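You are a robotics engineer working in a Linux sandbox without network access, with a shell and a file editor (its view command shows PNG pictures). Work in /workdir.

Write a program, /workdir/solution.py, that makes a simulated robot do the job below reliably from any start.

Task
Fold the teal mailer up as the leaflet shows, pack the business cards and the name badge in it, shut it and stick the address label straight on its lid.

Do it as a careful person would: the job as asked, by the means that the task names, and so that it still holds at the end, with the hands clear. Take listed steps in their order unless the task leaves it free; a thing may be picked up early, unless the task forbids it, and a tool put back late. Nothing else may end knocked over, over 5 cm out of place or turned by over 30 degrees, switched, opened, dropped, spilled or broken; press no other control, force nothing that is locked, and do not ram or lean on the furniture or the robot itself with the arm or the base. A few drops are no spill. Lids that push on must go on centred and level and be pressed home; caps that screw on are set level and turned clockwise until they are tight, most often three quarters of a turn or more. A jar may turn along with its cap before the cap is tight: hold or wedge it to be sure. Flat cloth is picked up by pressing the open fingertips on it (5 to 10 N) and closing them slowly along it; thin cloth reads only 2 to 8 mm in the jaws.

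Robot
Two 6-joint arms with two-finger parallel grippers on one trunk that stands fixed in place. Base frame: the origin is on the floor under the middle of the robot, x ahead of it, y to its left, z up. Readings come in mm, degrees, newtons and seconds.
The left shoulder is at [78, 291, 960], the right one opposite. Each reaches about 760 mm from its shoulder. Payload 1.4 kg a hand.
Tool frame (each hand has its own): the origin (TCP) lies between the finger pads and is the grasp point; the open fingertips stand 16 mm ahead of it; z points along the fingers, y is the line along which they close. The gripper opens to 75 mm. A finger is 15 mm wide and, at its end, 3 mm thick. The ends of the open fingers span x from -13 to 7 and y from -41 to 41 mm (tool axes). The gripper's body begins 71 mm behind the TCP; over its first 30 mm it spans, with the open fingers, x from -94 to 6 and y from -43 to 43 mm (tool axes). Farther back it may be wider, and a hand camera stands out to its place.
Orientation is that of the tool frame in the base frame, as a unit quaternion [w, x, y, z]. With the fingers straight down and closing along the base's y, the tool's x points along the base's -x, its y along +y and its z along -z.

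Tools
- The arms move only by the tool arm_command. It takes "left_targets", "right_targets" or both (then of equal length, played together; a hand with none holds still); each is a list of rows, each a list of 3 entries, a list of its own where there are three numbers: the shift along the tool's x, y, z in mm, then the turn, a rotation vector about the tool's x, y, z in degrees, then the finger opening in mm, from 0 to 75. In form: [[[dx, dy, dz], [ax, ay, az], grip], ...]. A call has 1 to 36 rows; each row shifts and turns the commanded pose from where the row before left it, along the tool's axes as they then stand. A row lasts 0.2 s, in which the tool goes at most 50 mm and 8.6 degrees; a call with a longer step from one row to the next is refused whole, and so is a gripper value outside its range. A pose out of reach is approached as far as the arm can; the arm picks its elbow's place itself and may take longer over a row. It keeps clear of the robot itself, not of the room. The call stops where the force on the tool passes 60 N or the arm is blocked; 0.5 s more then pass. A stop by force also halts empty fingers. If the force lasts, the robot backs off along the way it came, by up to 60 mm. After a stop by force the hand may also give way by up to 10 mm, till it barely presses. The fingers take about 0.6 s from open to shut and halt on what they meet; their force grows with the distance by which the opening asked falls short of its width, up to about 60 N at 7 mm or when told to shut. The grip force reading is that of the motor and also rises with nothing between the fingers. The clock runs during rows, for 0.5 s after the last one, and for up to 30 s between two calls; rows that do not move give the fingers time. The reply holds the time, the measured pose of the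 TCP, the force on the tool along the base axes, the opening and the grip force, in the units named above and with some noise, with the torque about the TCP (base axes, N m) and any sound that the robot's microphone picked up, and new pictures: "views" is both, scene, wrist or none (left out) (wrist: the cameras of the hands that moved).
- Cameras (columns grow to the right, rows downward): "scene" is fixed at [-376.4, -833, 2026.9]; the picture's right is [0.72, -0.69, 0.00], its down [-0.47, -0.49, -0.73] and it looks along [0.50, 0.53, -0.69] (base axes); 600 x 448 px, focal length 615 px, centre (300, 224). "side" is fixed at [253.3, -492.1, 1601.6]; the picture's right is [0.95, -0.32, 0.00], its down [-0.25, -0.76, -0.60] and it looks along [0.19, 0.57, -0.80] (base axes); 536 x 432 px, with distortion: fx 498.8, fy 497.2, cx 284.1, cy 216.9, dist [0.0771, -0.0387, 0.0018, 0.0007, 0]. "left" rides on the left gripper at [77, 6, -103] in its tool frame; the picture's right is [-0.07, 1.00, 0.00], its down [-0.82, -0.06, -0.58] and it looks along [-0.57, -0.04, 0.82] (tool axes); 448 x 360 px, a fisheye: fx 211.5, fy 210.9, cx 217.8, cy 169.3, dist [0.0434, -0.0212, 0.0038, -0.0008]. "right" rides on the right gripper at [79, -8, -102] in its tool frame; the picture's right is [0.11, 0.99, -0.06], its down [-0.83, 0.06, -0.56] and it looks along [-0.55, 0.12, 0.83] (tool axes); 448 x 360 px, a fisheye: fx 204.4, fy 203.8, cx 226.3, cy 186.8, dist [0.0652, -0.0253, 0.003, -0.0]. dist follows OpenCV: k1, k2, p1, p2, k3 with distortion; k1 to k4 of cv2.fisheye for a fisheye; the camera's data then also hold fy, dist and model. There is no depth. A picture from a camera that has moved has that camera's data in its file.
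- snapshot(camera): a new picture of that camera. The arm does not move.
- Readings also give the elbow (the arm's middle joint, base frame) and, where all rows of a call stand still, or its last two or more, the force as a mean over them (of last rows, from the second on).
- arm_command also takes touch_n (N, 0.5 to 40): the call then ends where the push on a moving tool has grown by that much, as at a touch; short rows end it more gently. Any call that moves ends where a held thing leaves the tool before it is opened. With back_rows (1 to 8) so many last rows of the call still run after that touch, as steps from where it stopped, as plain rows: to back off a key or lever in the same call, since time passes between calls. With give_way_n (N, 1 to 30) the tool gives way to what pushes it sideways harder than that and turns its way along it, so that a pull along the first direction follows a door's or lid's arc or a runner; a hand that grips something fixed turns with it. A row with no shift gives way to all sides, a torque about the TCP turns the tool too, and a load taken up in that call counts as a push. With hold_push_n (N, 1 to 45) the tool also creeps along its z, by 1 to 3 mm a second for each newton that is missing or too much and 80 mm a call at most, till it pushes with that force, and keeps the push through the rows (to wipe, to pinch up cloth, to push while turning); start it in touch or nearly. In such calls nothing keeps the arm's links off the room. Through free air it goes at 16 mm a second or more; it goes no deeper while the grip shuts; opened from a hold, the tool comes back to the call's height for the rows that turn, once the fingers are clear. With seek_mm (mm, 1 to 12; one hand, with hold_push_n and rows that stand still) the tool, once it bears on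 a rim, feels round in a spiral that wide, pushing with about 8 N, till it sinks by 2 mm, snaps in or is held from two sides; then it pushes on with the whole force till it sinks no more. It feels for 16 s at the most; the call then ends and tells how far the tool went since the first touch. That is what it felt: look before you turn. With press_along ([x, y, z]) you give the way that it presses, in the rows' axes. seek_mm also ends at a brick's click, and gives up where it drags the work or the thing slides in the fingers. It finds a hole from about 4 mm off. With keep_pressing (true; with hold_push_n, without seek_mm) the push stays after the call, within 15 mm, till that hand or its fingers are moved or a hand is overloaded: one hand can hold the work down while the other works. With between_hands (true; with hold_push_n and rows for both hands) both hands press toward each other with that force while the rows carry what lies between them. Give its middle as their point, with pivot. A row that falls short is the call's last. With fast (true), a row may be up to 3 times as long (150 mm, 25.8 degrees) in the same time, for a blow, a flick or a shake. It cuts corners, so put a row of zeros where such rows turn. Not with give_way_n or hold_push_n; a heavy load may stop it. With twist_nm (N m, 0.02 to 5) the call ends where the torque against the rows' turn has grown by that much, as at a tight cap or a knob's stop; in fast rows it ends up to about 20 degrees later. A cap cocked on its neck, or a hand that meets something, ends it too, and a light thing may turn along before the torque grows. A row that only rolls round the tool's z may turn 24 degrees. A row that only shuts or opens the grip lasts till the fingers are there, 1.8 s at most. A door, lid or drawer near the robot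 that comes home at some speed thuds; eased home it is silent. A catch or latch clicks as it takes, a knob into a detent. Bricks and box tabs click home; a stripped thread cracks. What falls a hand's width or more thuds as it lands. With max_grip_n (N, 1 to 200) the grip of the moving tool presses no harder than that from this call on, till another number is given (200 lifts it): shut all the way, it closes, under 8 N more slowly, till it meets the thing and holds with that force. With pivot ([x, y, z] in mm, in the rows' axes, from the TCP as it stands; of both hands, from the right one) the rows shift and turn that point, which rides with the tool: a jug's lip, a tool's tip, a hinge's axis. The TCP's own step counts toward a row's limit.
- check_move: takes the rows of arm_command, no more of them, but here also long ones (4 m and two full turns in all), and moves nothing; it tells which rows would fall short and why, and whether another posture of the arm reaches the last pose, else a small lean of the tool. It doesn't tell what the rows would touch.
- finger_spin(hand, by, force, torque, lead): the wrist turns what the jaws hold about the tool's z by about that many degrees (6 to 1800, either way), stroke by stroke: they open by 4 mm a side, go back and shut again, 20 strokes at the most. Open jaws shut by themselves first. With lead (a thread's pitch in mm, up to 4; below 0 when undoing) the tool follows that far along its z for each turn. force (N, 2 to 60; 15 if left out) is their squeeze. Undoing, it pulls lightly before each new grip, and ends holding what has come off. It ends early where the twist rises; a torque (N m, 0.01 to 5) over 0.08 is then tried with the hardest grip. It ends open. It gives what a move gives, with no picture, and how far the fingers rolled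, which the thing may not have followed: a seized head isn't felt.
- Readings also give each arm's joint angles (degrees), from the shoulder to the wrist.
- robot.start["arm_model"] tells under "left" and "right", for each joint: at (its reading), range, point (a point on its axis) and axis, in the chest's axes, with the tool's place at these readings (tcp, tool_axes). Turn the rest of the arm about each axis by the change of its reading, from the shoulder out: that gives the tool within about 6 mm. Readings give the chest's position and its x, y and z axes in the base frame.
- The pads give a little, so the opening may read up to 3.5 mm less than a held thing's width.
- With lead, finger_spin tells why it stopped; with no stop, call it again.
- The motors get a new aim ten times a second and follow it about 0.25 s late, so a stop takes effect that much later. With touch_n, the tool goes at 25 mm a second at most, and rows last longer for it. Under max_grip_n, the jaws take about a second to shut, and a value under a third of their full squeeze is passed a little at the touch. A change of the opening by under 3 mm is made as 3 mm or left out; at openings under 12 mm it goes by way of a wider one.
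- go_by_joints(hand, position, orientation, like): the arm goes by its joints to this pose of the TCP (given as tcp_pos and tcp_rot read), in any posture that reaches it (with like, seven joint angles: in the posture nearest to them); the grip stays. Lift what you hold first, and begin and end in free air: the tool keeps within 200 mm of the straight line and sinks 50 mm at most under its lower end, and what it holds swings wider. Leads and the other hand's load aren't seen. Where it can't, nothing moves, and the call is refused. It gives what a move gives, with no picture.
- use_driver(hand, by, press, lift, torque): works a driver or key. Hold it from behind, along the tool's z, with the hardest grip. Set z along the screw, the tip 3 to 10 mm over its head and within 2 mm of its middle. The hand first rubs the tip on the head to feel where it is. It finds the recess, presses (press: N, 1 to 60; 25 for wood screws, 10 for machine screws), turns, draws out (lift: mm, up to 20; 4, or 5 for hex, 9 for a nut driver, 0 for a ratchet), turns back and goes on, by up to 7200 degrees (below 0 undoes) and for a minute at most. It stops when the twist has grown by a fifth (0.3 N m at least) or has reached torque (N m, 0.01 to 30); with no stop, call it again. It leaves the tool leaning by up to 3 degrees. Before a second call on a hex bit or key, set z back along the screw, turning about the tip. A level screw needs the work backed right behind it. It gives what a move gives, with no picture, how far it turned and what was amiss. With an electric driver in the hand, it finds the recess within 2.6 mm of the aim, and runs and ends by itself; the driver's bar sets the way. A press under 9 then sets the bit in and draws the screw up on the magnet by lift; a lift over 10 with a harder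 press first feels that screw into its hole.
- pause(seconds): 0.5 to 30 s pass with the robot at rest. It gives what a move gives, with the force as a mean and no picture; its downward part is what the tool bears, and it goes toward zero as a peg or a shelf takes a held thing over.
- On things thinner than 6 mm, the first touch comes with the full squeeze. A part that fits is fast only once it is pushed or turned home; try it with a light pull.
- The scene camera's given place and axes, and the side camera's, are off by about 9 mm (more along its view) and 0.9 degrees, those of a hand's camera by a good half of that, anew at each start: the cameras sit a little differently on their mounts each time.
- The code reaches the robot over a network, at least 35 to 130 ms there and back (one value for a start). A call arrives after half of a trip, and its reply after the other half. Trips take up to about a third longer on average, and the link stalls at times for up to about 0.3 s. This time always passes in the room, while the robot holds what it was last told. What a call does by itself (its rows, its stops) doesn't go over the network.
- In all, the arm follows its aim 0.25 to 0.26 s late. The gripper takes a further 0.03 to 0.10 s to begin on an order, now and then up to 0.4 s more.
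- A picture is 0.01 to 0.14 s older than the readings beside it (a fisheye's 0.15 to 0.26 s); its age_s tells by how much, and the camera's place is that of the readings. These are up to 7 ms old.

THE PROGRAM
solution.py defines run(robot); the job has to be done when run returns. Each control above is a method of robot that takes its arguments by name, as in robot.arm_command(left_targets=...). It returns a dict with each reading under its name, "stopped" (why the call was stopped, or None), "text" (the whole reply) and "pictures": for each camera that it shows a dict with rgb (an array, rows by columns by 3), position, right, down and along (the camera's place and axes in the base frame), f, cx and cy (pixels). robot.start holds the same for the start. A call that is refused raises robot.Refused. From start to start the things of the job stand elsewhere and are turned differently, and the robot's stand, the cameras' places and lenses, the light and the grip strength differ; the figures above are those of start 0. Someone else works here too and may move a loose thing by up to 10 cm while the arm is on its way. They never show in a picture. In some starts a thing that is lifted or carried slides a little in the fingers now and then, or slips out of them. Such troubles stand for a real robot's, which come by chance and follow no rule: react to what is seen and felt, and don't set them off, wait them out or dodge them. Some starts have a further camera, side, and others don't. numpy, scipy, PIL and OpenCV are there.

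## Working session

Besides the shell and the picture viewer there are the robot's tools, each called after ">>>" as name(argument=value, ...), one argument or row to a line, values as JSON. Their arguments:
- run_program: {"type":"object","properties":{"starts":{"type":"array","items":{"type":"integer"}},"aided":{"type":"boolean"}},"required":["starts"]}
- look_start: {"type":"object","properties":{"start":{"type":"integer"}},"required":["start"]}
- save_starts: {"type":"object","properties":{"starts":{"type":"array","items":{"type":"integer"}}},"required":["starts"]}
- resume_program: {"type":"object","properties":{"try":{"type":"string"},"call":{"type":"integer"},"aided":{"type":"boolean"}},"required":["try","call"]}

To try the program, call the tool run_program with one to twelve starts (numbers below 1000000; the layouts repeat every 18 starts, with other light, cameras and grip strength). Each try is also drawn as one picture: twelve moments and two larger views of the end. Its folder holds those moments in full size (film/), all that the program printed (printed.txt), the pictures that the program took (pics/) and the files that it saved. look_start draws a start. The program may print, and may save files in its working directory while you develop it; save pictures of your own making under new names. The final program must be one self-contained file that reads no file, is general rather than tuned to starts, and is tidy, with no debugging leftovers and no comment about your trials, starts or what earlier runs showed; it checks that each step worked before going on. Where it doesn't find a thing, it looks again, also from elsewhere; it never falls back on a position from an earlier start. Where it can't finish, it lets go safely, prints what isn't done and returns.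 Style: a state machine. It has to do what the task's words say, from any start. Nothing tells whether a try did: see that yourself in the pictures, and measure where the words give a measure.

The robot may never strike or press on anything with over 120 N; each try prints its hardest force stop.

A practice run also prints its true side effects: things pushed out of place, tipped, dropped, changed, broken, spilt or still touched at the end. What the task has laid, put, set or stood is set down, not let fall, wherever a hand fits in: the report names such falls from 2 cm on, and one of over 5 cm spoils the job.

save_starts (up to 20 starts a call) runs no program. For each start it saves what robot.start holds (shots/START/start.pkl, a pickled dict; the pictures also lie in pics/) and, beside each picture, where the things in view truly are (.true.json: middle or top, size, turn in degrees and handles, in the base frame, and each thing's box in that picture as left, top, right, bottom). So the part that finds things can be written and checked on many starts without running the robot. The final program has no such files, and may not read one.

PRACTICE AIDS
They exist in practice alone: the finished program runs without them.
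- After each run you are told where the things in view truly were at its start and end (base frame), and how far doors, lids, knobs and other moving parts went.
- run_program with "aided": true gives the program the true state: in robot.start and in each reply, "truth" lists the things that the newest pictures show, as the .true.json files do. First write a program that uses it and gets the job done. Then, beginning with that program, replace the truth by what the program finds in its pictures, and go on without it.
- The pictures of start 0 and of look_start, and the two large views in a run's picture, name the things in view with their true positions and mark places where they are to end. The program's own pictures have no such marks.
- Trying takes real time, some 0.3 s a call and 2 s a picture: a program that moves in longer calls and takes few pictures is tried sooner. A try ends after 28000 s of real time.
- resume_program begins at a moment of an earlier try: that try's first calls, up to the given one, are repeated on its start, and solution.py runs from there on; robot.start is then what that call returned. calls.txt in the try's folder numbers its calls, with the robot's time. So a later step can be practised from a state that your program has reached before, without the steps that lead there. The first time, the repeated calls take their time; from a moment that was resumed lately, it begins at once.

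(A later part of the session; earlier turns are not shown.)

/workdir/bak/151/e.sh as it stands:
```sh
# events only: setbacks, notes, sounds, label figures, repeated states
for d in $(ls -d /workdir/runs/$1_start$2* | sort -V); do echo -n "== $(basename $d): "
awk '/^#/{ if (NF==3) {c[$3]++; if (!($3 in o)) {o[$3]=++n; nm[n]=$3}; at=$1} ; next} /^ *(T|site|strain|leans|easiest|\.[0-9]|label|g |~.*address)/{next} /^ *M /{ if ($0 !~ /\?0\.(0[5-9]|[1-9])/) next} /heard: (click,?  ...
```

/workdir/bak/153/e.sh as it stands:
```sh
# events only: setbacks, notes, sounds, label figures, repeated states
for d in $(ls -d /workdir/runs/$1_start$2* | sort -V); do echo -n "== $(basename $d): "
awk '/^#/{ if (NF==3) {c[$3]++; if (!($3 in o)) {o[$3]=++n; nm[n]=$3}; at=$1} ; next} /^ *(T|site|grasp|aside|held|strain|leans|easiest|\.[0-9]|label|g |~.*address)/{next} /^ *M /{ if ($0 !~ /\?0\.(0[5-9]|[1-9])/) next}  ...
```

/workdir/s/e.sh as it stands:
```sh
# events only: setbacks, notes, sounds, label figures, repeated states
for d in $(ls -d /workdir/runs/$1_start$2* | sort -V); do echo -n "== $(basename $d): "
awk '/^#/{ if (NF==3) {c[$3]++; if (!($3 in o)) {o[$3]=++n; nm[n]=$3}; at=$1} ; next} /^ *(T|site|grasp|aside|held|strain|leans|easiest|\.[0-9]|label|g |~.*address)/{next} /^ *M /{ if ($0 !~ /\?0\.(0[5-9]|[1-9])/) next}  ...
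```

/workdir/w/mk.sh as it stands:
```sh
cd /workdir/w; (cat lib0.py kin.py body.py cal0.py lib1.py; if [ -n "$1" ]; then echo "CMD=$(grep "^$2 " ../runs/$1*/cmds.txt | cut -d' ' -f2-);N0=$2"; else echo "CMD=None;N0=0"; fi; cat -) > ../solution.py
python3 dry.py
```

>>> run_program(
  starts=[720001,720013,720005,720015,5416,36001,36013,36004,36010],
)

```text
start 720001: the program ran to its end; ended at 1581 s after 666 calls; force stops 0; side effects: none; picture: runs/168_start720001/film.png
truly, at the start (base frame, mm): teal mailer middle [407.0, -38.0, 754.0], turned -111.0 degrees; business cards middle [647.0, -264.0, 762.0], turned 76.0 degrees; teal mailer inside top [411.0, -40.0, 755.0], turned -111.0 degrees; name badge middle [434.0, -304.0, 761.0], turned 25.0 degrees; address label middle [601.0, 254.0, 828.0], turned -121.0 degrees; teal mailer front wall middle [329.0, -8.0, 754.0], turned to 0.0 degrees (shut 90.0, open 0.0); teal mailer right inner wall middle [338.0, -217.0, 754.0], turned to 0.0 degrees (shut 90.0, open 0.0); teal mailer right wall top middle [349.0, -189.0, 754.0], turned to 0.0 degrees (shut 90.0, open 0.0); teal mailer left front ear middle [374.0, 106.0, 754.0], turned to -0.0 degrees (shut 90.0, open 0.0); teal mailer right outer wall middle [360.0, -159.0, 754.0], turned to 0.0 degrees (shut 90.0, open 0.0); teal mailer right front ear middle [286.0, -123.0, 754.0], turned to -0.0 degrees (shut 90.0, open 0.0); teal mailer right back ear middle [440.0, -182.0, 754.0], turned to 0.0 degrees (shut 90.0, open 0.0); teal mailer left outer wall middle [454.0, 83.0, 754.0], turned to 0.0 degrees (shut 90.0, open 0.0); teal mailer left wall top middle [465.0, 112.0, 754.0], turned to 0.0 degrees (shut 90.0, open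 0.0); teal mailer left inner wall middle [476.0, 141.0, 754.0], turned to 0.0 degrees (shut 90.0, open 0.0); teal mailer right lid wing middle [523.0, -205.0, 754.0], turned to 0.0 degrees (shut 90.0, open 0.0)
truly, at the end (base frame, mm): teal mailer middle [474.0, -37.0, 754.0], turned -78.0 degrees; business cards middle [486.0, -69.0, 764.0], turned 11.0 degrees; teal mailer inside top [478.0, -36.0, 755.0], turned -78.0 degrees; name badge middle [474.0, 2.0, 763.0], turned 11.0 degrees; address label middle [476.0, -54.0, 811.0], turned -77.0 degrees; name slat middle [347.0, -552.0, 770.0], turned -97.0 degrees; name slat middle [384.0, -556.0, 770.0], turned -97.0 degrees; name slat middle [422.0, -561.0, 770.0], turned -97.0 degrees; slat holder middle [441.0, -563.0, 760.0], turned -97.0 degrees; name slat middle [460.0, -566.0, 770.0], turned -97.0 degrees; name slat middle [498.0, -570.0, 770.0], turned -97.0 degrees; teal mailer right wall top middle [495.0, -133.0, 812.0], turned to 87.6 degrees (shut 90.0, open 0.0); teal mailer right front ear middle [464.0, -139.0, 781.0], turned to 89.5 degrees (shut 90.0, open 0.0); teal mailer right outer wall middle [495.0, -135.0, 783.0], turned to 89.6 degrees (shut 90.0, open 0.0); name slat middle [535.0, -575.0, 770.0], turned -97.0 degrees; teal mailer right inner wall middle [494.0, -131.0, 783.0], turned to 92.2 degrees (shut 90.0, open 0.0)
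truly, parts that move: teal mailer front wall turns from 90 (shut) to 0 (open) degrees: 0 at the start, 0 to 146.5 on the way, 89.5 at the end; teal mailer right inner wall turns from 90 (shut) to 0 (open) degrees: 0 at the start, 0 to 108.8 on the way, 92.2 at the end; teal mailer right wall top turns from 90 (shut) to 0 (open) degrees: 0 at the start, 0 to 100.4 on the way, 87.6 at the end; teal mailer left front ear turns from 90 (shut) to 0 (open) degrees: -0 at the start, -20.6 to 146.7 on the way, 89.5 at the end; teal mailer right outer wall turns from 90 (shut) to 0 (open) degrees: 0 at the start, 0 to 90.5 on the way, 89.6 at the end; teal mailer right front ear turns from 90 (shut) to 0 (open) degrees: -0 at the start, -20.6 to 146.3 on the way, 89.5 at the end; teal mailer right back ear turns from 90 (shut) to 0 (open) degrees: 0 at the start, -17.4 to 156 on the way, 89.5 at the end; teal mailer left outer wall turns from 90 (shut) to 0 (open) degrees: 0 at the start, 0 to 90.5 on the way, 89.5 at the end

start 720013: the program ran to its end; ended at 1630 s after 716 calls; force stops 0; side effects: none; picture: runs/168_start720013/film.png
truly, at the start (base frame, mm): teal mailer middle [425.0, 39.0, 751.0], turned 134.0 degrees; business cards middle [621.0, -413.0, 759.0], turned 14.0 degrees; teal mailer inside top [422.0, 36.0, 752.0], turned 134.0 degrees; name badge middle [422.0, -337.0, 758.0], turned -51.0 degrees; address label middle [456.0, 261.0, 825.0], turned -99.0 degrees; teal mailer right back ear middle [281.0, 71.0, 751.0], turned to 0.0 degrees (shut 90.0, open 0.0); teal mailer right lid wing middle [224.0, 6.0, 751.0], turned to 0.0 degrees (shut 90.0, open 0.0); teal mailer right outer wall middle [335.0, 133.0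, 751.0], turned to 0.0 degrees (shut 90.0, open 0.0); teal mailer right wall top middle [314.0, 156.0, 751.0], turned to 0.0 degrees (shut 90.0, open 0.0); teal mailer tuck flap middle [246.0, -131.0, 751.0], turned to -0.0 degrees (shut 90.0, open 0.0); teal mailer right inner wall middle [292.0, 178.0, 751.0], turned to 0.0 degrees (shut 90.0, open 0.0); teal mailer lid middle [304.0, -76.0, 751.0], turned to -0.0 degrees (shut 90.0, open 0.0); teal mailer left lid wing middle [382.0, -160.0, 751.0], turned to 0.0 degrees (shut 90.0, open 0.0); teal mailer back wall middle [364.0, -19.0, 751.0], turned to -0.0 degrees (shut 90.0, open 0.0); teal mailer right front ear middle [400.0, 185.0, 751.0], turned to -0.0 degrees (shut 90.0, open 0.0); teal mailer left back ear middle [450.0, -106.0, 751.0], turned to 0.0 degrees (shut 90.0, open 0.0)
truly, at the end (base frame, mm): teal mailer middle [471.0, -70.0, 751.0], turned -95.0 degrees; business cards middle [471.0, -105.0, 761.0], turned -5.0 degrees; teal mailer inside top [475.0, -70.0, 752.0], turned -95.0 degrees; name badge middle [482.0, -33.0, 760.0], turned -4.0 degrees; address label middle [468.0, -88.0, 809.0], turned -90.0 degrees; name slat middle [386.0, -547.0, 766.0], turned -88.0 degrees; name slat middle [420.0, -529.0, 766.0], turned -88.0 degrees; label feeder middle [500.0, 254.0, 788.0], turned -98.0 degrees; name slat middle [456.0, -544.0, 766.0], turned -88.0 degrees; teal mailer right wall top middle [462.0, -168.0, 809.0], turned to 94.6 degrees (shut 90.0, open 0.0); teal mailer right front ear middle [431.0, -165.0, 779.0], turned to 89.5 degrees (shut 90.0, open 0.0); slat holder middle [474.0, -543.0, 757.0], turned -88.0 degrees; name slat middle [491.0, -543.0, 766.0], turned -88.0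 degrees; teal mailer right outer wall middle [462.0, -170.0, 780.0], turned to 89.6 degrees (shut 90.0, open 0.0); teal mailer right inner wall middle [463.0, -165.0, 780.0], turned to 85.1 degrees (shut 90.0, open 0.0); teal mailer right lid wing middle [463.0, -157.0, 786.0], turned to 102.7 degrees (shut 90.0, open 0.0)
truly, parts that move: teal mailer right back ear turns from 90 (shut) to 0 (open) degrees: 0 at the start, -30.2 to 161.4 on the way, 89.5 at the end; teal mailer right lid wing turns from 90 (shut) to 0 (open) degrees: 0 at the start, -3.7 to 172 on the way, 102.7 at the end; teal mailer right outer wall turns from 90 (shut) to 0 (open) degrees: 0 at the start, 0 to 90.5 on the way, 89.6 at the end; teal mailer right wall top turns from 90 (shut) to 0 (open) degrees: 0 at the start, -0.3 to 103.1 on the way, 94.6 at the end; teal mailer tuck flap turns from 90 (shut) to 0 (open) degrees: -0 at the start, -0 to 114 on the way, 88.1 at the end; teal mailer right inner wall turns from 90 (shut) to 0 (open) degrees: 0 at the start, -0.2 to 105.6 on the way, 85.1 at the end; teal mailer lid turns from 90 (shut) to 0 (open) degrees: -0 at the start, -14 to 91.5 on the way, 91.5 at the end; teal mailer left lid wing turns from 90 (shut) to 0 (open) degrees: 0 at the start, 0 to 172 on the way, 102.8 at the end

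start 720005: the program ran to its end; ended at 1387 s after 615 calls; force stops 0; side effects: none; picture: runs/168_start720005/film.png
truly, at the start (base frame, mm): teal mailer middle [428.0, 38.0, 754.0], turned -95.0 degrees; business cards middle [471.0, -292.0, 762.0], turned 172.0 degrees; teal mailer inside top [432.0, 38.0, 755.0], turned -95.0 degrees; name badge middle [328.0, -326.0, 761.0], turned 157.0 degrees; address label middle [622.0, 307.0, 828.0], turned -91.0 degrees; teal mailer left front ear middle [358.0, 168.0, 754.0], turned to -0.0 degrees (shut 90.0, open 0.0); teal mailer front wall middle [345.0, 46.0, 754.0], turned to 0.0 degrees (shut 90.0, open 0.0); teal mailer right inner wall middle [410.0, -153.0, 754.0], turned to 0.0 degrees (shut 90.0, open 0.0); teal mailer right wall top middle [413.0, -122.0, 754.0], turned to 0.0 degrees (shut 90.0, open 0.0); teal mailer right front ear middle [334.0, -76.0, 754.0], turned to -0.0 degrees (shut 90.0, open 0.0); teal mailer left outer wall middle [440.0, 168.0, 754.0], turned to 0.0 degrees (shut 90.0, open 0.0); teal mailer right outer wall middle [416.0, -91.0, 754.0], turned to 0.0 degrees (shut 90.0, open 0.0); teal mailer left wall top middle [443.0, 199.0, 754.0], turned to 0.0 degrees (shut 90.0, open 0.0); teal mailer left inner wall middle [446.0, 229.0, 754.0], turned to 0.0 degrees (shut 90.0, open 0.0); teal mailer right back ear middle [498.0, -92.0, 754.0], turned to 0.0 degrees (shut 90.0, open 0.0); teal mailer left back ear middle [522.0, 152.0, 754.0], turned to 0.0 degrees (shut 90.0, open 0.0)
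truly, at the end (base frame, mm): teal mailer middle [479.0, -47.0, 754.0], turned -90.0 degrees; teal mailer inside top [483.0, -47.0, 755.0], turned -90.0 degrees; name badge middle [491.0, -8.0, 763.0], turned -179.0 degrees; address label middle [474.0, -64.0, 811.0], turned -88.0 degrees; name slat middle [329.0, -491.0, 770.0], turned -100.0 degrees; name slat middle [366.0, -498.0, 770.0], turned -100.0 degrees; name slat middle [403.0, -504.0, 770.0], turned -100.0 degrees; name slat middle [440.0, -510.0, 770.0], turned -100.0 degrees; slat holder middle [421.0, -507.0, 760.0], turned -100.0 degrees; name slat middle [476.0, -517.0, 770.0], turned -100.0 degrees; name slat middle [513.0, -523.0, 770.0], turned -100.0 degrees; teal mailer right wall top middle [480.0, -145.0, 812.0], turned to 95.6 degrees (shut 90.0, open 0.0); teal mailer right front ear middle [449.0, -145.0, 782.0], turned to 89.5 degrees (shut 90.0, open 0.0); teal mailer right outer wall middle [480.0, -148.0, 783.0], turned to 89.6 degrees (shut 90.0, open 0.0); teal mailer right inner wall middle [480.0, -142.0, 783.0], turned to 83.7 degrees (shut 90.0, open 0.0); teal mailer right lid wing middle [479.0, -134.0, 789.0], turned to 102.7 degrees (shut 90.0, open 0.0)
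truly, parts that move: teal mailer left front ear turns from 90 (shut) to 0 (open) degrees: -0 at the start, -14.3 to 160.8 on the way, 89.5 at the end; teal mailer front wall turns from 90 (shut) to 0 (open) degrees: 0 at the start, 0 to 144.9 on the way, 89.3 at the end; teal mailer right inner wall turns from 90 (shut) to 0 (open) degrees: 0 at the start, 0 to 105 on the way, 83.7 at the end; teal mailer right wall top turns from 90 (shut) to 0 (open) degrees: 0 at the start, 0 to 97.2 on the way, 95.6 at the end; teal mailer right front ear turns from 90 (shut) to 0 (open) degrees: -0 at the start, -14.3 to 151.1 on the way, 89.5 at the end; teal mailer left outer wall turns from 90 (shut) to 0 (open) degrees: 0 at the start, 0 to 90.5 on the way, 89.6 at the end; teal mailer right outer wall turns from 90 (shut) to 0 (open) degrees: 0 at the start, 0 to 90.5 on the way, 89.6 at the end; teal mailer left wall top turns from 90 (shut) to 0 (open) degrees: 0 at the start, -0.2 to 102.7 on the way, 96.3 at the end

start 720015: the program ran to its end; ended at 1585 s after 685 calls; force stops 0; side effects: none; picture: runs/168_start720015/film.png
truly, at the start (base frame, mm): teal mailer middle [376.0, -91.0, 743.0], turned -120.0 degrees; business cards middle [537.0, -317.0, 752.0], turned 100.0 degrees; teal mailer inside top [379.0, -93.0, 744.0], turned -120.0 degrees; name badge middle [382.0, -400.0, 750.0], turned 74.0 degrees; address label middle [638.0, 219.0, 818.0], turned -99.0 degrees; teal mailer right wall top middle [295.0, -231.0, 743.0], turned to -0.0 degrees (shut 90.0, open 0.0); teal mailer right inner wall middle [279.0, -257.0, 743.0], turned to -0.0 degrees (shut 90.0, open 0.0); teal mailer right outer wall middle [310.0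, -204.0, 743.0], turned to 0.0 degrees (shut 90.0, open 0.0); teal mailer right back ear middle [385.0, -239.0, 743.0], turned to 0.0 degrees (shut 90.0, open 0.0); teal mailer front wall middle [304.0, -49.0, 743.0], turned to -0.0 degrees (shut 90.0, open 0.0); teal mailer left front ear middle [367.0, 56.0, 743.0], turned to -0.0 degrees (shut 90.0, open 0.0); teal mailer right front ear middle [243.0, -156.0, 743.0], turned to 0.0 degrees (shut 90.0, open 0.0); teal mailer right lid wing middle [464.0, -275.0, 743.0], turned to 0.0 degrees (shut 90.0, open 0.0); teal mailer back wall middle [448.0, -134.0, 743.0], turned to -0.0 degrees (shut 90.0, open 0.0); teal mailer left outer wall middle [441.0, 21.0, 743.0], turned to -0.0 degrees (shut 90.0, open 0.0); teal mailer left wall top middle [457.0, 48.0, 743.0], turned to -0.0 degrees (shut 90.0, open 0.0)
truly, at the end (base frame, mm): teal mailer middle [473.0, 14.0, 743.0], turned -84.0 degrees; business cards middle [477.0, -19.0, 753.0], turned -175.0 degrees; teal mailer inside top [477.0, 14.0, 744.0], turned -84.0 degrees; name badge middle [477.0, 54.0, 752.0], turned -175.0 degrees; address label middle [471.0, -2.0, 800.0], turned -83.0 degrees; name slat middle [277.0, -596.0, 758.0], turned -100.0 degrees; name slat middle [312.0, -602.0, 758.0], turned -100.0 degrees; name slat middle [347.0, -609.0, 758.0], turned -100.0 degrees; name slat middle [383.0, -615.0, 758.0], turned -100.0 degrees; slat holder middle [365.0, -612.0, 749.0], turned -100.0 degrees; name slat middle [418.0, -622.0, 758.0], turned -100.0 degrees; teal mailer left wall top middle [462.0, 112.0, 801.0], turned to 95.2 degrees (shut 90.0, open 0.0); name slat middle [453.0, -628.0, 758.0], turned -100.0 degrees; teal mailer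 left front ear middle [431.0, 108.0, 771.0], turned to 89.5 degrees (shut 90.0, open 0.0); teal mailer left outer wall middle [462.0, 114.0, 772.0], turned to 89.6 degrees (shut 90.0, open 0.0); teal mailer left inner wall middle [463.0, 109.0, 772.0], turned to 84.1 degrees (shut 90.0, open 0.0)
truly, parts that move: teal mailer right wall top turns from 90 (shut) to 0 (open) degrees: -0 at the start, -0.1 to 102.6 on the way, 95.6 at the end; teal mailer right inner wall turns from 90 (shut) to 0 (open) degrees: -0 at the start, -0.1 to 104.4 on the way, 83.7 at the end; teal mailer right outer wall turns from 90 (shut) to 0 (open) degrees: 0 at the start, 0 to 90.5 on the way, 89.6 at the end; teal mailer right back ear turns from 90 (shut) to 0 (open) degrees: 0 at the start, -50.6 to 159.9 on the way, 89.5 at the end; teal mailer front wall turns from 90 (shut) to 0 (open) degrees: -0 at the start, -0 to 147.2 on the way, 89.5 at the end; teal mailer left front ear turns from 90 (shut) to 0 (open) degrees: -0 at the start, -22.6 to 146.8 on the way, 89.5 at the end; teal mailer right front ear turns from 90 (shut) to 0 (open) degrees: 0 at the start, -22.6 to 168.8 on the way, 89.5 at the end; teal mailer right lid wing turns from 90 (shut) to 0 (open) degrees: 0 at the start, -0.8 to 172 on the way, 102.2 at the end

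start 5416: the program ran to its end; ended at 1548 s after 639 calls; force stops 0; side effects: none; picture: runs/168_start5416/film.png
truly, at the start (base frame, mm): teal mailer middle [382.0, -102.0, 749.0], turned -94.0 degrees; business cards middle [408.0, -388.0, 757.0], turned -72.0 degrees; teal mailer inside top [386.0, -102.0, 750.0], turned -94.0 degrees; name badge middle [514.0, -302.0, 756.0], turned -98.0 degrees; address label middle [452.0, 235.0, 823.0], turned -63.0 degrees; teal mailer left front ear middle [309.0, 27.0, 749.0], turned to -0.0 degrees (shut 90.0, open 0.0); teal mailer right front ear middle [291.0, -218.0, 749.0], turned to -0.0 degrees (shut 90.0, open 0.0); teal mailer front wall middle [299.0, -95.0, 749.0], turned to 0.0 degrees (shut 90.0, open 0.0); teal mailer right outer wall middle [373.0, -231.0, 749.0], turned to 0.0 degrees (shut 90.0, open 0.0); teal mailer left outer wall middle [392.0, 28.0, 749.0], turned to 0.0 degrees (shut 90.0, open 0.0); teal mailer right wall top middle [370.0, -262.0, 749.0], turned to 0.0 degrees (shut 90.0, open 0.0); teal mailer left wall top middle [394.0, 59.0, 749.0], turned to 0.0 degrees (shut 90.0, open 0.0); teal mailer right inner wall middle [368.0, -293.0, 749.0], turned to 0.0 degrees (shut 90.0, open 0.0); teal mailer left inner wall middle [397.0, 90.0, 749.0], turned to 0.0 degrees (shut 90.0, open 0.0); teal mailer right back ear middle [456.0, -230.0, 749.0], turned to 0.0 degrees (shut 90.0, open 0.0); teal mailer left back ear middle [474.0, 14.0, 749.0], turned to 0.0 degrees (shut 90.0, open 0.0)
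truly, at the end (base frame, mm): teal mailer middle [471.0, -55.0, 749.0], turned -96.0 degrees; business cards middle [473.0, -90.0, 759.0], turned -6.0 degrees; teal mailer inside top [475.0, -55.0, 750.0], turned -96.0 degrees; name badge middle [487.0, -18.0, 758.0], turned -6.0 degrees; address label middle [467.0, -75.0, 806.0], turned -95.0 degrees; name slat middle [307.0, -588.0, 766.0], turned -95.0 degrees; label feeder middle [491.0, 256.0, 785.0], turned -63.0 degrees; name slat middle [347.0, -591.0, 766.0], turned -95.0 degrees; name slat middle [387.0, -595.0, 766.0], turned -95.0 degrees; teal mailer right wall top middle [461.0, -153.0, 807.0], turned to 95.7 degrees (shut 90.0, open 0.0); name slat middle [427.0, -598.0, 766.0], turned -95.0 degrees; slat holder middle [407.0, -597.0, 755.0], turned -95.0 degrees; teal mailer right front ear middle [430.0, -150.0, 777.0], turned to 89.5 degrees (shut 90.0, open 0.0); teal mailer right outer wall middle [461.0, -156.0, 778.0], turned to 89.6 degrees (shut 90.0, open 0.0); name slat middle [467.0, -602.0, 766.0], turned -95.0 degrees; teal mailer right inner wall middle [462.0, -150.0, 778.0], turned to 83.6 degrees (shut 90.0, open 0.0)
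truly, parts that move: teal mailer left front ear turns from 90 (shut) to 0 (open) degrees: -0 at the start, -19.1 to 162.8 on the way, 89.5 at the end; teal mailer right front ear turns from 90 (shut) to 0 (open) degrees: -0 at the start, -19.1 to 153.6 on the way, 89.5 at the end; teal mailer front wall turns from 90 (shut) to 0 (open) degrees: 0 at the start, 0 to 146 on the way, 89.4 at the end; teal mailer right outer wall turns from 90 (shut) to 0 (open) degrees: 0 at the start, 0 to 90.5 on the way, 89.6 at the end; teal mailer left outer wall turns from 90 (shut) to 0 (open) degrees: 0 at the start, 0 to 90.5 on the way, 89.6 at the end; teal mailer right wall top turns from 90 (shut) to 0 (open) degrees: 0 at the start, 0 to 102.5 on the way, 95.7 at the end; teal mailer left wall top turns from 90 (shut) to 0 (open) degrees: 0 at the start, -0.2 to 102.7 on the way, 95.4 at the end; teal mailer right inner wall turns from 90 (shut) to 0 (open) degrees: 0 at the start, 0 to 105.4 on the way, 83.6 at the end

start 36001: the program ran to its end; ended at 1558 s after 673 calls; force stops 0; side effects: none; picture: runs/168_start36001/film.png
truly, at the start (base frame, mm): teal mailer middle [407.0, -38.0, 754.0], turned -111.0 degrees; business cards middle [647.0, -264.0, 762.0], turned 76.0 degrees; teal mailer inside top [411.0, -40.0, 755.0], turned -111.0 degrees; name badge middle [434.0, -304.0, 761.0], turned 25.0 degrees; address label middle [601.0, 254.0, 828.0], turned -121.0 degrees; teal mailer front wall middle [329.0, -8.0, 754.0], turned to 0.0 degrees (shut 90.0, open 0.0); teal mailer left front ear middle [374.0, 106.0, 754.0], turned to -0.0 degrees (shut 90.0, open 0.0); teal mailer right inner wall middle [338.0, -217.0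, 754.0], turned to 0.0 degrees (shut 90.0, open 0.0); teal mailer right front ear middle [286.0, -123.0, 754.0], turned to -0.0 degrees (shut 90.0, open 0.0); teal mailer right wall top middle [349.0, -189.0, 754.0], turned to 0.0 degrees (shut 90.0, open 0.0); teal mailer left outer wall middle [454.0, 83.0, 754.0], turned to 0.0 degrees (shut 90.0, open 0.0); teal mailer right outer wall middle [360.0, -159.0, 754.0], turned to 0.0 degrees (shut 90.0, open 0.0); teal mailer left wall top middle [465.0, 112.0, 754.0], turned to 0.0 degrees (shut 90.0, open 0.0); teal mailer left inner wall middle [476.0, 141.0, 754.0], turned to 0.0 degrees (shut 90.0, open 0.0); teal mailer right back ear middle [440.0, -182.0, 754.0], turned to 0.0 degrees (shut 90.0, open 0.0); teal mailer back wall middle [485.0, -68.0, 754.0], turned to -0.0 degrees (shut 90.0, open 0.0)
truly, at the end (base frame, mm): teal mailer middle [487.0, -88.0, 753.0], turned -102.0 degrees; business cards middle [477.0, -119.0, 764.0], turned -12.0 degrees; teal mailer inside top [491.0, -89.0, 754.0], turned -102.0 degrees; name badge middle [501.0, -50.0, 763.0], turned -12.0 degrees; address label middle [480.0, -108.0, 810.0], turned -101.0 degrees; name slat middle [347.0, -552.0, 770.0], turned -97.0 degrees; name slat middle [384.0, -556.0, 770.0], turned -97.0 degrees; teal mailer right wall top middle [467.0, -184.0, 812.0], turned to 89.6 degrees (shut 90.0, open 0.0); name slat middle [422.0, -561.0, 770.0], turned -97.0 degrees; teal mailer right front ear middle [437.0, -178.0, 781.0], turned to 89.5 degrees (shut 90.0, open 0.0); slat holder middle [441.0, -563.0, 760.0], turned -97.0 degrees; name slat middle [460.0, -566.0, 770.0], turned -97.0 degrees; teal mailer right outer wall middle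 [467.0, -187.0, 783.0], turned to 89.6 degrees (shut 90.0, open 0.0); teal mailer right inner wall middle [468.0, -182.0, 783.0], turned to 90.1 degrees (shut 90.0, open 0.0); teal mailer right lid wing middle [469.0, -174.0, 788.0], turned to 103.0 degrees (shut 90.0, open 0.0); teal mailer right back ear middle [497.0, -191.0, 781.0], turned to 89.5 degrees (shut 90.0, open 0.0)
truly, parts that move: teal mailer front wall turns from 90 (shut) to 0 (open) degrees: 0 at the start, 0 to 146.7 on the way, 89.4 at the end; teal mailer left front ear turns from 90 (shut) to 0 (open) degrees: -0 at the start, -21.3 to 147.3 on the way, 89.5 at the end; teal mailer right inner wall turns from 90 (shut) to 0 (open) degrees: 0 at the start, 0 to 106.6 on the way, 90.1 at the end; teal mailer right front ear turns from 90 (shut) to 0 (open) degrees: -0 at the start, -21.3 to 148.7 on the way, 89.5 at the end; teal mailer right wall top turns from 90 (shut) to 0 (open) degrees: 0 at the start, 0 to 103.1 on the way, 89.6 at the end; teal mailer left outer wall turns from 90 (shut) to 0 (open) degrees: 0 at the start, 0 to 90.5 on the way, 89.6 at the end; teal mailer right outer wall turns from 90 (shut) to 0 (open) degrees: 0 at the start, 0 to 90.5 on the way, 89.6 at the end; teal mailer left wall top turns from 90 (shut) to 0 (open) degrees: 0 at the start, -0.2 to 103.6 on the way, 89.3 at the end

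start 36013: the program ran to its end; ended at 1472 s after 638 calls; force stops 0; side effects: none; picture: runs/168_start36013/film.png
truly, at the start (base frame, mm): teal mailer middle [425.0, 39.0, 751.0], turned 134.0 degrees; business cards middle [621.0, -413.0, 759.0], turned 14.0 degrees; teal mailer inside top [422.0, 36.0, 752.0], turned 134.0 degrees; name badge middle [422.0, -337.0, 758.0], turned -51.0 degrees; address label middle [456.0, 261.0, 825.0], turned -99.0 degrees; teal mailer right back ear middle [281.0, 71.0, 751.0], turned to 0.0 degrees (shut 90.0, open 0.0); teal mailer right outer wall middle [335.0, 133.0, 751.0], turned to 0.0 degrees (shut 90.0, open 0.0); teal mailer left lid wing middle [382.0, -160.0, 751.0], turned to 0.0 degrees (shut 90.0, open 0.0); teal mailer right wall top middle [314.0, 156.0, 751.0], turned to 0.0 degrees (shut 90.0, open 0.0); teal mailer right inner wall middle [292.0, 178.0, 751.0], turned to 0.0 degrees (shut 90.0, open 0.0); teal mailer back wall middle [364.0, -19.0, 751.0], turned to -0.0 degrees (shut 90.0, open 0.0); teal mailer tuck flap middle [246.0, -131.0, 751.0], turned to -0.0 degrees (shut 90.0, open 0.0); teal mailer right front ear middle [400.0, 185.0, 751.0], turned to -0.0 degrees (shut 90.0, open 0.0); teal mailer right lid wing middle [224.0, 6.0, 751.0], turned to 0.0 degrees (shut 90.0, open 0.0); teal mailer lid middle [304.0, -76.0, 751.0], turned to -0.0 degrees (shut 90.0, open 0.0); teal mailer left back ear middle [450.0, -106.0, 751.0], turned to 0.0 degrees (shut 90.0, open 0.0)
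truly, at the end (base frame, mm): teal mailer middle [456.0, -78.0, 751.0], turned -98.0 degrees; business cards middle [456.0, -114.0, 761.0], turned -7.0 degrees; name badge middle [469.0, -42.0, 760.0], turned -8.0 degrees; address label middle [450.0, -92.0, 808.0], turned -96.0 degrees; name slat middle [386.0, -547.0, 766.0], turned -88.0 degrees; name slat middle [420.0, -529.0, 766.0], turned -88.0 degrees; teal mailer right wall top middle [442.0, -176.0, 809.0], turned to 95.6 degrees (shut 90.0, open 0.0); label feeder middle [500.0, 254.0, 788.0], turned -98.0 degrees; name slat middle [456.0, -544.0, 766.0], turned -88.0 degrees; teal mailer right outer wall middle [442.0, -178.0, 780.0], turned to 89.6 degrees (shut 90.0, open 0.0); teal mailer right inner wall middle [443.0, -173.0, 780.0], turned to 83.6 degrees (shut 90.0, open 0.0); teal mailer right lid wing middle [443.0, -165.0, 786.0], turned to 102.9 degrees (shut 90.0, open 0.0); slat holder middle [474.0, -543.0, 757.0], turned -88.0 degrees; name slat middle [491.0, -543.0, 766.0], turned -88.0 degrees; teal mailer right back ear middle [472.0, -180.0, 778.0], turned to 89.5 degrees (shut 90.0, open 0.0); name slat middle [527.0, -541.0, 766.0], turned -88.0 degrees
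truly, parts that move: teal mailer right back ear turns from 90 (shut) to 0 (open) degrees: 0 at the start, -32.6 to 151.1 on the way, 89.5 at the end; teal mailer right outer wall turns from 90 (shut) to 0 (open) degrees: 0 at the start, 0 to 90.5 on the way, 89.6 at the end; teal mailer left lid wing turns from 90 (shut) to 0 (open) degrees: 0 at the start, 0 to 172 on the way, 103 at the end; teal mailer right wall top turns from 90 (shut) to 0 (open) degrees: 0 at the start, 0 to 99.2 on the way, 95.6 at the end; teal mailer right inner wall turns from 90 (shut) to 0 (open) degrees: 0 at the start, 0 to 105 on the way, 83.6 at the end; teal mailer back wall turns from 90 (shut) to 0 (open) degrees: -0 at the start, -0.1 to 153.9 on the way, 90.7 at the end; teal mailer tuck flap turns from 90 (shut) to 0 (open) degrees: -0 at the start, -0.1 to 114 on the way, 88 at the end; teal mailer right front ear turns from 90 (shut) to 0 (open) degrees: -0 at the start, -14.9 to 148.4 on the way, 89.5 at the end

start 36004: the program ran to its end; ended at 1754 s after 772 calls; force stops 0; side effects: none; picture: runs/168_start36004/film.png
truly, at the start (base frame, mm): teal mailer middle [520.0, 123.0, 744.0], turned 138.0 degrees; business cards middle [620.0, -277.0, 753.0], turned 52.0 degrees; teal mailer inside top [518.0, 120.0, 745.0], turned 138.0 degrees; name badge middle [436.0, -241.0, 751.0], turned -79.0 degrees; address label middle [640.0, 306.0, 818.0], turned -50.0 degrees; teal mailer tuck flap middle [356.0, -61.0, 744.0], turned to -0.0 degrees (shut 90.0, open 0.0); teal mailer lid middle [409.0, -1.0, 744.0], turned to -0.0 degrees (shut 90.0, open 0.0); teal mailer right lid wing middle [323.0, 73.0, 744.0], turned to 0.0 degrees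 (shut 90.0, open 0.0); teal mailer left lid wing middle [494.0, -78.0, 744.0], turned to 0.0 degrees (shut 90.0, open 0.0); teal mailer back wall middle [464.0, 60.0, 744.0], turned to -0.0 degrees (shut 90.0, open 0.0); teal mailer right back ear middle [374.0, 143.0, 744.0], turned to 0.0 degrees (shut 90.0, open 0.0); teal mailer left back ear middle [557.0, -20.0, 744.0], turned to 0.0 degrees (shut 90.0, open 0.0); teal mailer right inner wall middle [377.0, 251.0, 744.0], turned to 0.0 degrees (shut 90.0, open 0.0); teal mailer right wall top middle [400.0, 230.0, 744.0], turned to 0.0 degrees (shut 90.0, open 0.0); teal mailer right front ear middle [483.0, 266.0, 744.0], turned to -0.0 degrees (shut 90.0, open 0.0); teal mailer right outer wall middle [423.0, 210.0, 744.0], turned to 0.0 degrees (shut 90.0, open 0.0)
truly, at the end (base frame, mm): teal mailer middle [480.0, 54.0, 744.0], turned -99.0 degrees; business cards middle [475.0, 18.0, 755.0], turned -8.0 degrees; teal mailer inside top [484.0, 53.0, 745.0], turned -99.0 degrees; name badge middle [493.0, 89.0, 753.0], turned 172.0 degrees; address label middle [473.0, 34.0, 801.0], turned -99.0 degrees; name slat middle [517.0, -468.0, 760.0], turned -83.0 degrees; name slat middle [555.0, -463.0, 760.0], turned -83.0 degrees; teal mailer left wall top middle [496.0, 151.0, 802.0], turned to 95.7 degrees (shut 90.0, open 0.0); teal mailer left front ear middle [465.0, 156.0, 772.0], turned to 89.5 degrees (shut 90.0, open 0.0); teal mailer left outer wall middle [496.0, 154.0, 773.0], turned to 89.6 degrees (shut 90.0, open 0.0); teal mailer left inner wall middle [495.0, 149.0, 773.0], turned to 83.6 degrees (shut 90.0, open 0.0); teal mailer left lid wing middle [494.0, 141.0, 779.0], turned to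 102.2 degrees (shut 90.0, open 0.0); name slat middle [593.0, -458.0, 760.0], turned -83.0 degrees; teal mailer left back ear middle [526.0, 147.0, 771.0], turned to 89.5 degrees (shut 90.0, open 0.0); slat holder middle [612.0, -456.0, 750.0], turned -83.0 degrees; teal mailer front wall middle [426.0, 62.0, 773.0], turned to 89.4 degrees (shut 90.0, open 0.0)
truly, parts that move: teal mailer tuck flap turns from 90 (shut) to 0 (open) degrees: -0 at the start, -2.4 to 113.9 on the way, 88.3 at the end; teal mailer lid turns from 90 (shut) to 0 (open) degrees: -0 at the start, -13.4 to 91.3 on the way, 91.3 at the end; teal mailer right lid wing turns from 90 (shut) to 0 (open) degrees: 0 at the start, -7.5 to 172 on the way, 103 at the end; teal mailer left lid wing turns from 90 (shut) to 0 (open) degrees: 0 at the start, 0 to 170.8 on the way, 102.2 at the end; teal mailer back wall turns from 90 (shut) to 0 (open) degrees: -0 at the start, -0 to 152.1 on the way, 90.9 at the end; teal mailer right back ear turns from 90 (shut) to 0 (open) degrees: 0 at the start, -27.6 to 159.9 on the way, 89.5 at the end; teal mailer left back ear turns from 90 (shut) to 0 (open) degrees: 0 at the start, -27.6 to 137.9 on the way, 89.5 at the end; teal mailer right inner wall turns from 90 (shut) to 0 (open) degrees: 0 at the start, 0 to 106 on the way, 84 at the end

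start 36010: the program ran to its end; ended at 1487 s after 637 calls; force stops 0; side effects: none; picture: runs/168_start36010/film.png
truly, at the start (base frame, mm): teal mailer middle [409.0, 124.0, 760.0], turned -37.0 degrees; business cards middle [565.0, -170.0, 769.0], turned 87.0 degrees; teal mailer inside top [411.0, 127.0, 761.0], turned -37.0 degrees; name badge middle [460.0, -226.0, 767.0], turned -128.0 degrees; address label middle [327.0, 411.0, 835.0], turned -78.0 degrees; teal mailer left outer wall middle [305.0, 201.0, 760.0], turned to 0.0 degrees (shut 90.0, open 0.0); teal mailer left wall top middle [279.0, 220.0, 760.0], turned to 0.0 degrees (shut 90.0, open 0.0); teal mailer left back ear middle [360.0, 263.0, 760.0], turned to 0.0 degrees (shut 90.0, open 0.0); teal mailer left inner wall middle [255.0, 238.0, 760.0], turned to 0.0 degrees (shut 90.0, open 0.0); teal mailer left front ear middle [261.0, 130.0, 760.0], turned to -0.0 degrees (shut 90.0, open 0.0); teal mailer left lid wing middle [418.0, 327.0, 760.0], turned to 0.0 degrees (shut 90.0, open 0.0); teal mailer back wall middle [459.0, 191.0, 760.0], turned to -0.0 degrees (shut 90.0, open 0.0); teal mailer front wall middle [359.0, 56.0, 760.0], turned to 0.0 degrees (shut 90.0, open 0.0); label feeder middle [370.0, 421.0, 797.0], turned -78.0 degrees; teal mailer lid middle [508.0, 258.0, 760.0], turned to -0.0 degrees (shut 90.0, open 0.0); teal mailer right front ear middle [458.0, -16.0, 760.0], turned to -0.0 degrees (shut 90.0, open 0.0)
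truly, at the end (base frame, mm): teal mailer middle [420.0, -48.0, 760.0], turned -88.0 degrees; business cards middle [424.0, -82.0, 771.0], turned 2.0 degrees; teal mailer inside top [424.0, -48.0, 761.0], turned -88.0 degrees; name badge middle [429.0, -7.0, 769.0], turned -178.0 degrees; address label middle [419.0, -63.0, 818.0], turned -87.0 degrees; label feeder middle [370.0, 421.0, 797.0], turned -78.0 degrees; name slat middle [398.0, -453.0, 776.0], turned -86.0 degrees; name slat middle [435.0, -450.0, 776.0], turned -86.0 degrees; name slat middle [471.0, -448.0, 776.0], turned -86.0 degrees; slat holder middle [489.0, -447.0, 766.0], turned -86.0 degrees; name slat middle [508.0, -446.0, 776.0], turned -86.0 degrees; teal mailer right wall top middle [422.0, -147.0, 818.0], turned to 90.7 degrees (shut 90.0, open 0.0); teal mailer right front ear middle [391.0, -147.0, 788.0], turned to 89.5 degrees (shut 90.0, open 0.0); teal mailer right outer wall middle [422.0, -149.0, 790.0], turned to 89.5 degrees (shut 90.0, open 0.0); name slat middle [544.0, -443.0, 776.0], turned -86.0 degrees; teal mailer right inner wall middle [422.0, -144.0, 790.0], turned to 88.6 degrees (shut 90.0, open 0.0)
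truly, parts that move: teal mailer left outer wall turns from 90 (shut) to 0 (open) degrees: 0 at the start, 0 to 90.5 on the way, 89.5 at the end; teal mailer left wall top turns from 90 (shut) to 0 (open) degrees: 0 at the start, 0 to 103.7 on the way, 91.7 at the end; teal mailer left back ear turns from 90 (shut) to 0 (open) degrees: 0 at the start, -24.1 to 151.2 on the way, 89.5 at the end; teal mailer left inner wall turns from 90 (shut) to 0 (open) degrees: 0 at the start, 0 to 106.8 on the way, 87.5 at the end; teal mailer left front ear turns from 90 (shut) to 0 (open) degrees: -0 at the start, -18.1 to 155.9 on the way, 89.5 at the end; teal mailer left lid wing turns from 90 (shut) to 0 (open) degrees: 0 at the start, -0.1 to 172 on the way, 103 at the end; teal mailer back wall turns from 90 (shut) to 0 (open) degrees: -0 at the start, -0 to 150.3 on the way, 90.7 at the end; teal mailer front wall turns from 90 (shut) to 0 (open) degrees: 0 at the start, 0 to 145.6 on the way, 89.7 at the end
```

```bash
cd /workdir/s && sh e.sh 168 "" 700
```

```text
== 168_start5416: !#425 stop row 3 (right hand): the held thing left the tool|gape 61.6 58.3|askew 1.5 [18.  -0.9 60. ]| sur1 out3 fro2 bac3 ear5 sid3 pac5 ite1 win3 fla2 shu2 lid1 lab2 lab1 lab1 ins1
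== 168_start36001: rake 2.2 [ 643.  -263.2  770.9] -14.1 -107.0|!#233 the left leant 6 N: |rake 1.3 [ 429.2 -301.1  768.9] -164.8 -107.0|#284 fold_ears: the left hand does not hold what it should|gape 61.4 58.4|askew 0.8 [19.1 -3.4 60.3]| sur1 out3 fro2 bac3 ear4 sid5 pac5 ite1 win3 fla2 shu2 lid1 lab2 lab1 lab1 ins1
== 168_start36004: #145 lay_out_blank: the name badge moved|#585 shut: something holds the left hand back|#620 shut: something holds the left hand back|gape 61.5 58.0|askew -0.1 [19.5 -4.5 59.8]| sur1 out5 fro2 bac3 ear4 sid4 pac7 ite2 win3 fla2 shu4 lid1 lab2 lab1 lab1 ins1
== 168_start36010: gape 63.0 59.4|askew 2.3 [14.5 -2.6 59.9]| sur1 out3 fro2 bac3 ear4 sid4 pac5 ite1 win3 fla2 shu2 lid1 lab2 lab1 lab1 ins1
== 168_start36013: gape 61.3 58.4|askew 1.9 [13.6 -4.  60.4]| sur1 out6 fro2 bac3 ear3 sid3 pac5 ite1 win3 fla2 shu2 lid1 lab2 lab1 lab1 ins1
== 168_start720001: rake 2.2 [ 642.2 -263.3  770.3] -14.3 -107.0|gape 60.8 58.3|askew 1.1 [16.7 -2.7 59.6]| sur1 out3 fro2 bac3 ear3 sid5 pac5 ite1 win3 fla2 shu2 lid1 lab2 lab1 lab1 ins1
== 168_start720005: #381 pack: the name badge moved|gape 62.5 59.1|askew 1.9 [15.8 -4.9 60.4]| sur1 out3 fro2 bac3 ear3 sid3 pac6 ite1 win3 fla2 shu2 lid1 lab2 lab1 lab1 ins1
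== 168_start720013: #449 pack: the business cards moved|gape 62.9 59.1|askew 5.7 [17.9 -1.7 60.9]| sur1 out8 fro2 bac3 ear3 sid3 pac6 ite1 win3 fla2 shu2 lid1 lab2 lab1 lab1 ins1
== 168_start720015: #515 shut: something holds the right hand back|gape 61.6 58.8|askew 1.2 [14.1 -3.  60.5]| sur1 out3 fro2 bac3 ear6 sid3 pac5 ite1 win3 fla2 shu3 lid1 lab2 lab1 lab1 ins1
```

```bash
cd /workdir/s && ls && cat fin.sh mk.sh && wc -l [0-9]*.py && grep -n "held\|label" /workdir/runs/168_start720013/out.txt | head -60
```

```text
10_head.py
20_arm.py
30_mailer.py
40_vision.py
42_things.py
45_calib.py
50_bench.py
52_map.py
60_motion.py
65_eyes.py
70_moves.py
72_handling.py
74_worker.py
76_shove.py
80_job.py
a.py
bf.py
chk.py
ct.py
dev.py
dr.sh
dry.py
e.sh
ed.py
fin.sh
gl.py
gp.py
l.sh
last.sh
lz.py
mk.sh
mkdata.py
mm.py
mock.py
mt.py
o.sh
off.py
offd.py
pk.py
pos.py
q.sh
sh.py
sl.py
tk.py
tr.py
tv.py
und.py
x.py
x.txt
cd /workdir/s; cat [0-9]*.py | grep -v '^ *LOG(' > ../solution.py; python3 und.py; python3 -m pyflakes ../solution.py 2>/dev/null; wc ../solution.py
# mk.sh "python settings" [rundir call]...
cd /workdir/s; cat [0-9]*.py dev.py > ../solution.py; echo "$1" >> ../solution.py; shift
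while [ -n "$1" ]; do python3 -c "
import pickle,glob
S=pickle.load(open(glob.glob('/workdir/runs/$1')[0]+'/states.pkl','rb'))[0];print('RESUME +=',[[s for s in S if s[1]==$2][-1]])" >> ../solution.py; shift 2; done
python3 und.py
   150 10_head.py
   119 20_arm.py
   131 30_mailer.py
   308 40_vision.py
   118 42_things.py
    57 45_calib.py
    58 50_bench.py
    41 52_map.py
   356 60_motion.py
   200 65_eyes.py
   312 70_moves.py
    89 72_handling.py
   111 74_worker.py
   119 76_shove.py
   541 80_job.py
  2710 total
142:#646 t1486 take_label
143:    label 26.2 85 15 1 [144.1 704.2] 0.0
147:#657 t1512 take_label
148:    label 3.8 0 15 1 [  0.  995.2] 0.0
149:#666 t1532 stick_label
151:    held 1 0.92 [-1.9  3.7  2.6] [ 1.5 -2.2  1.5]
152:#682 t1568 press_label
```

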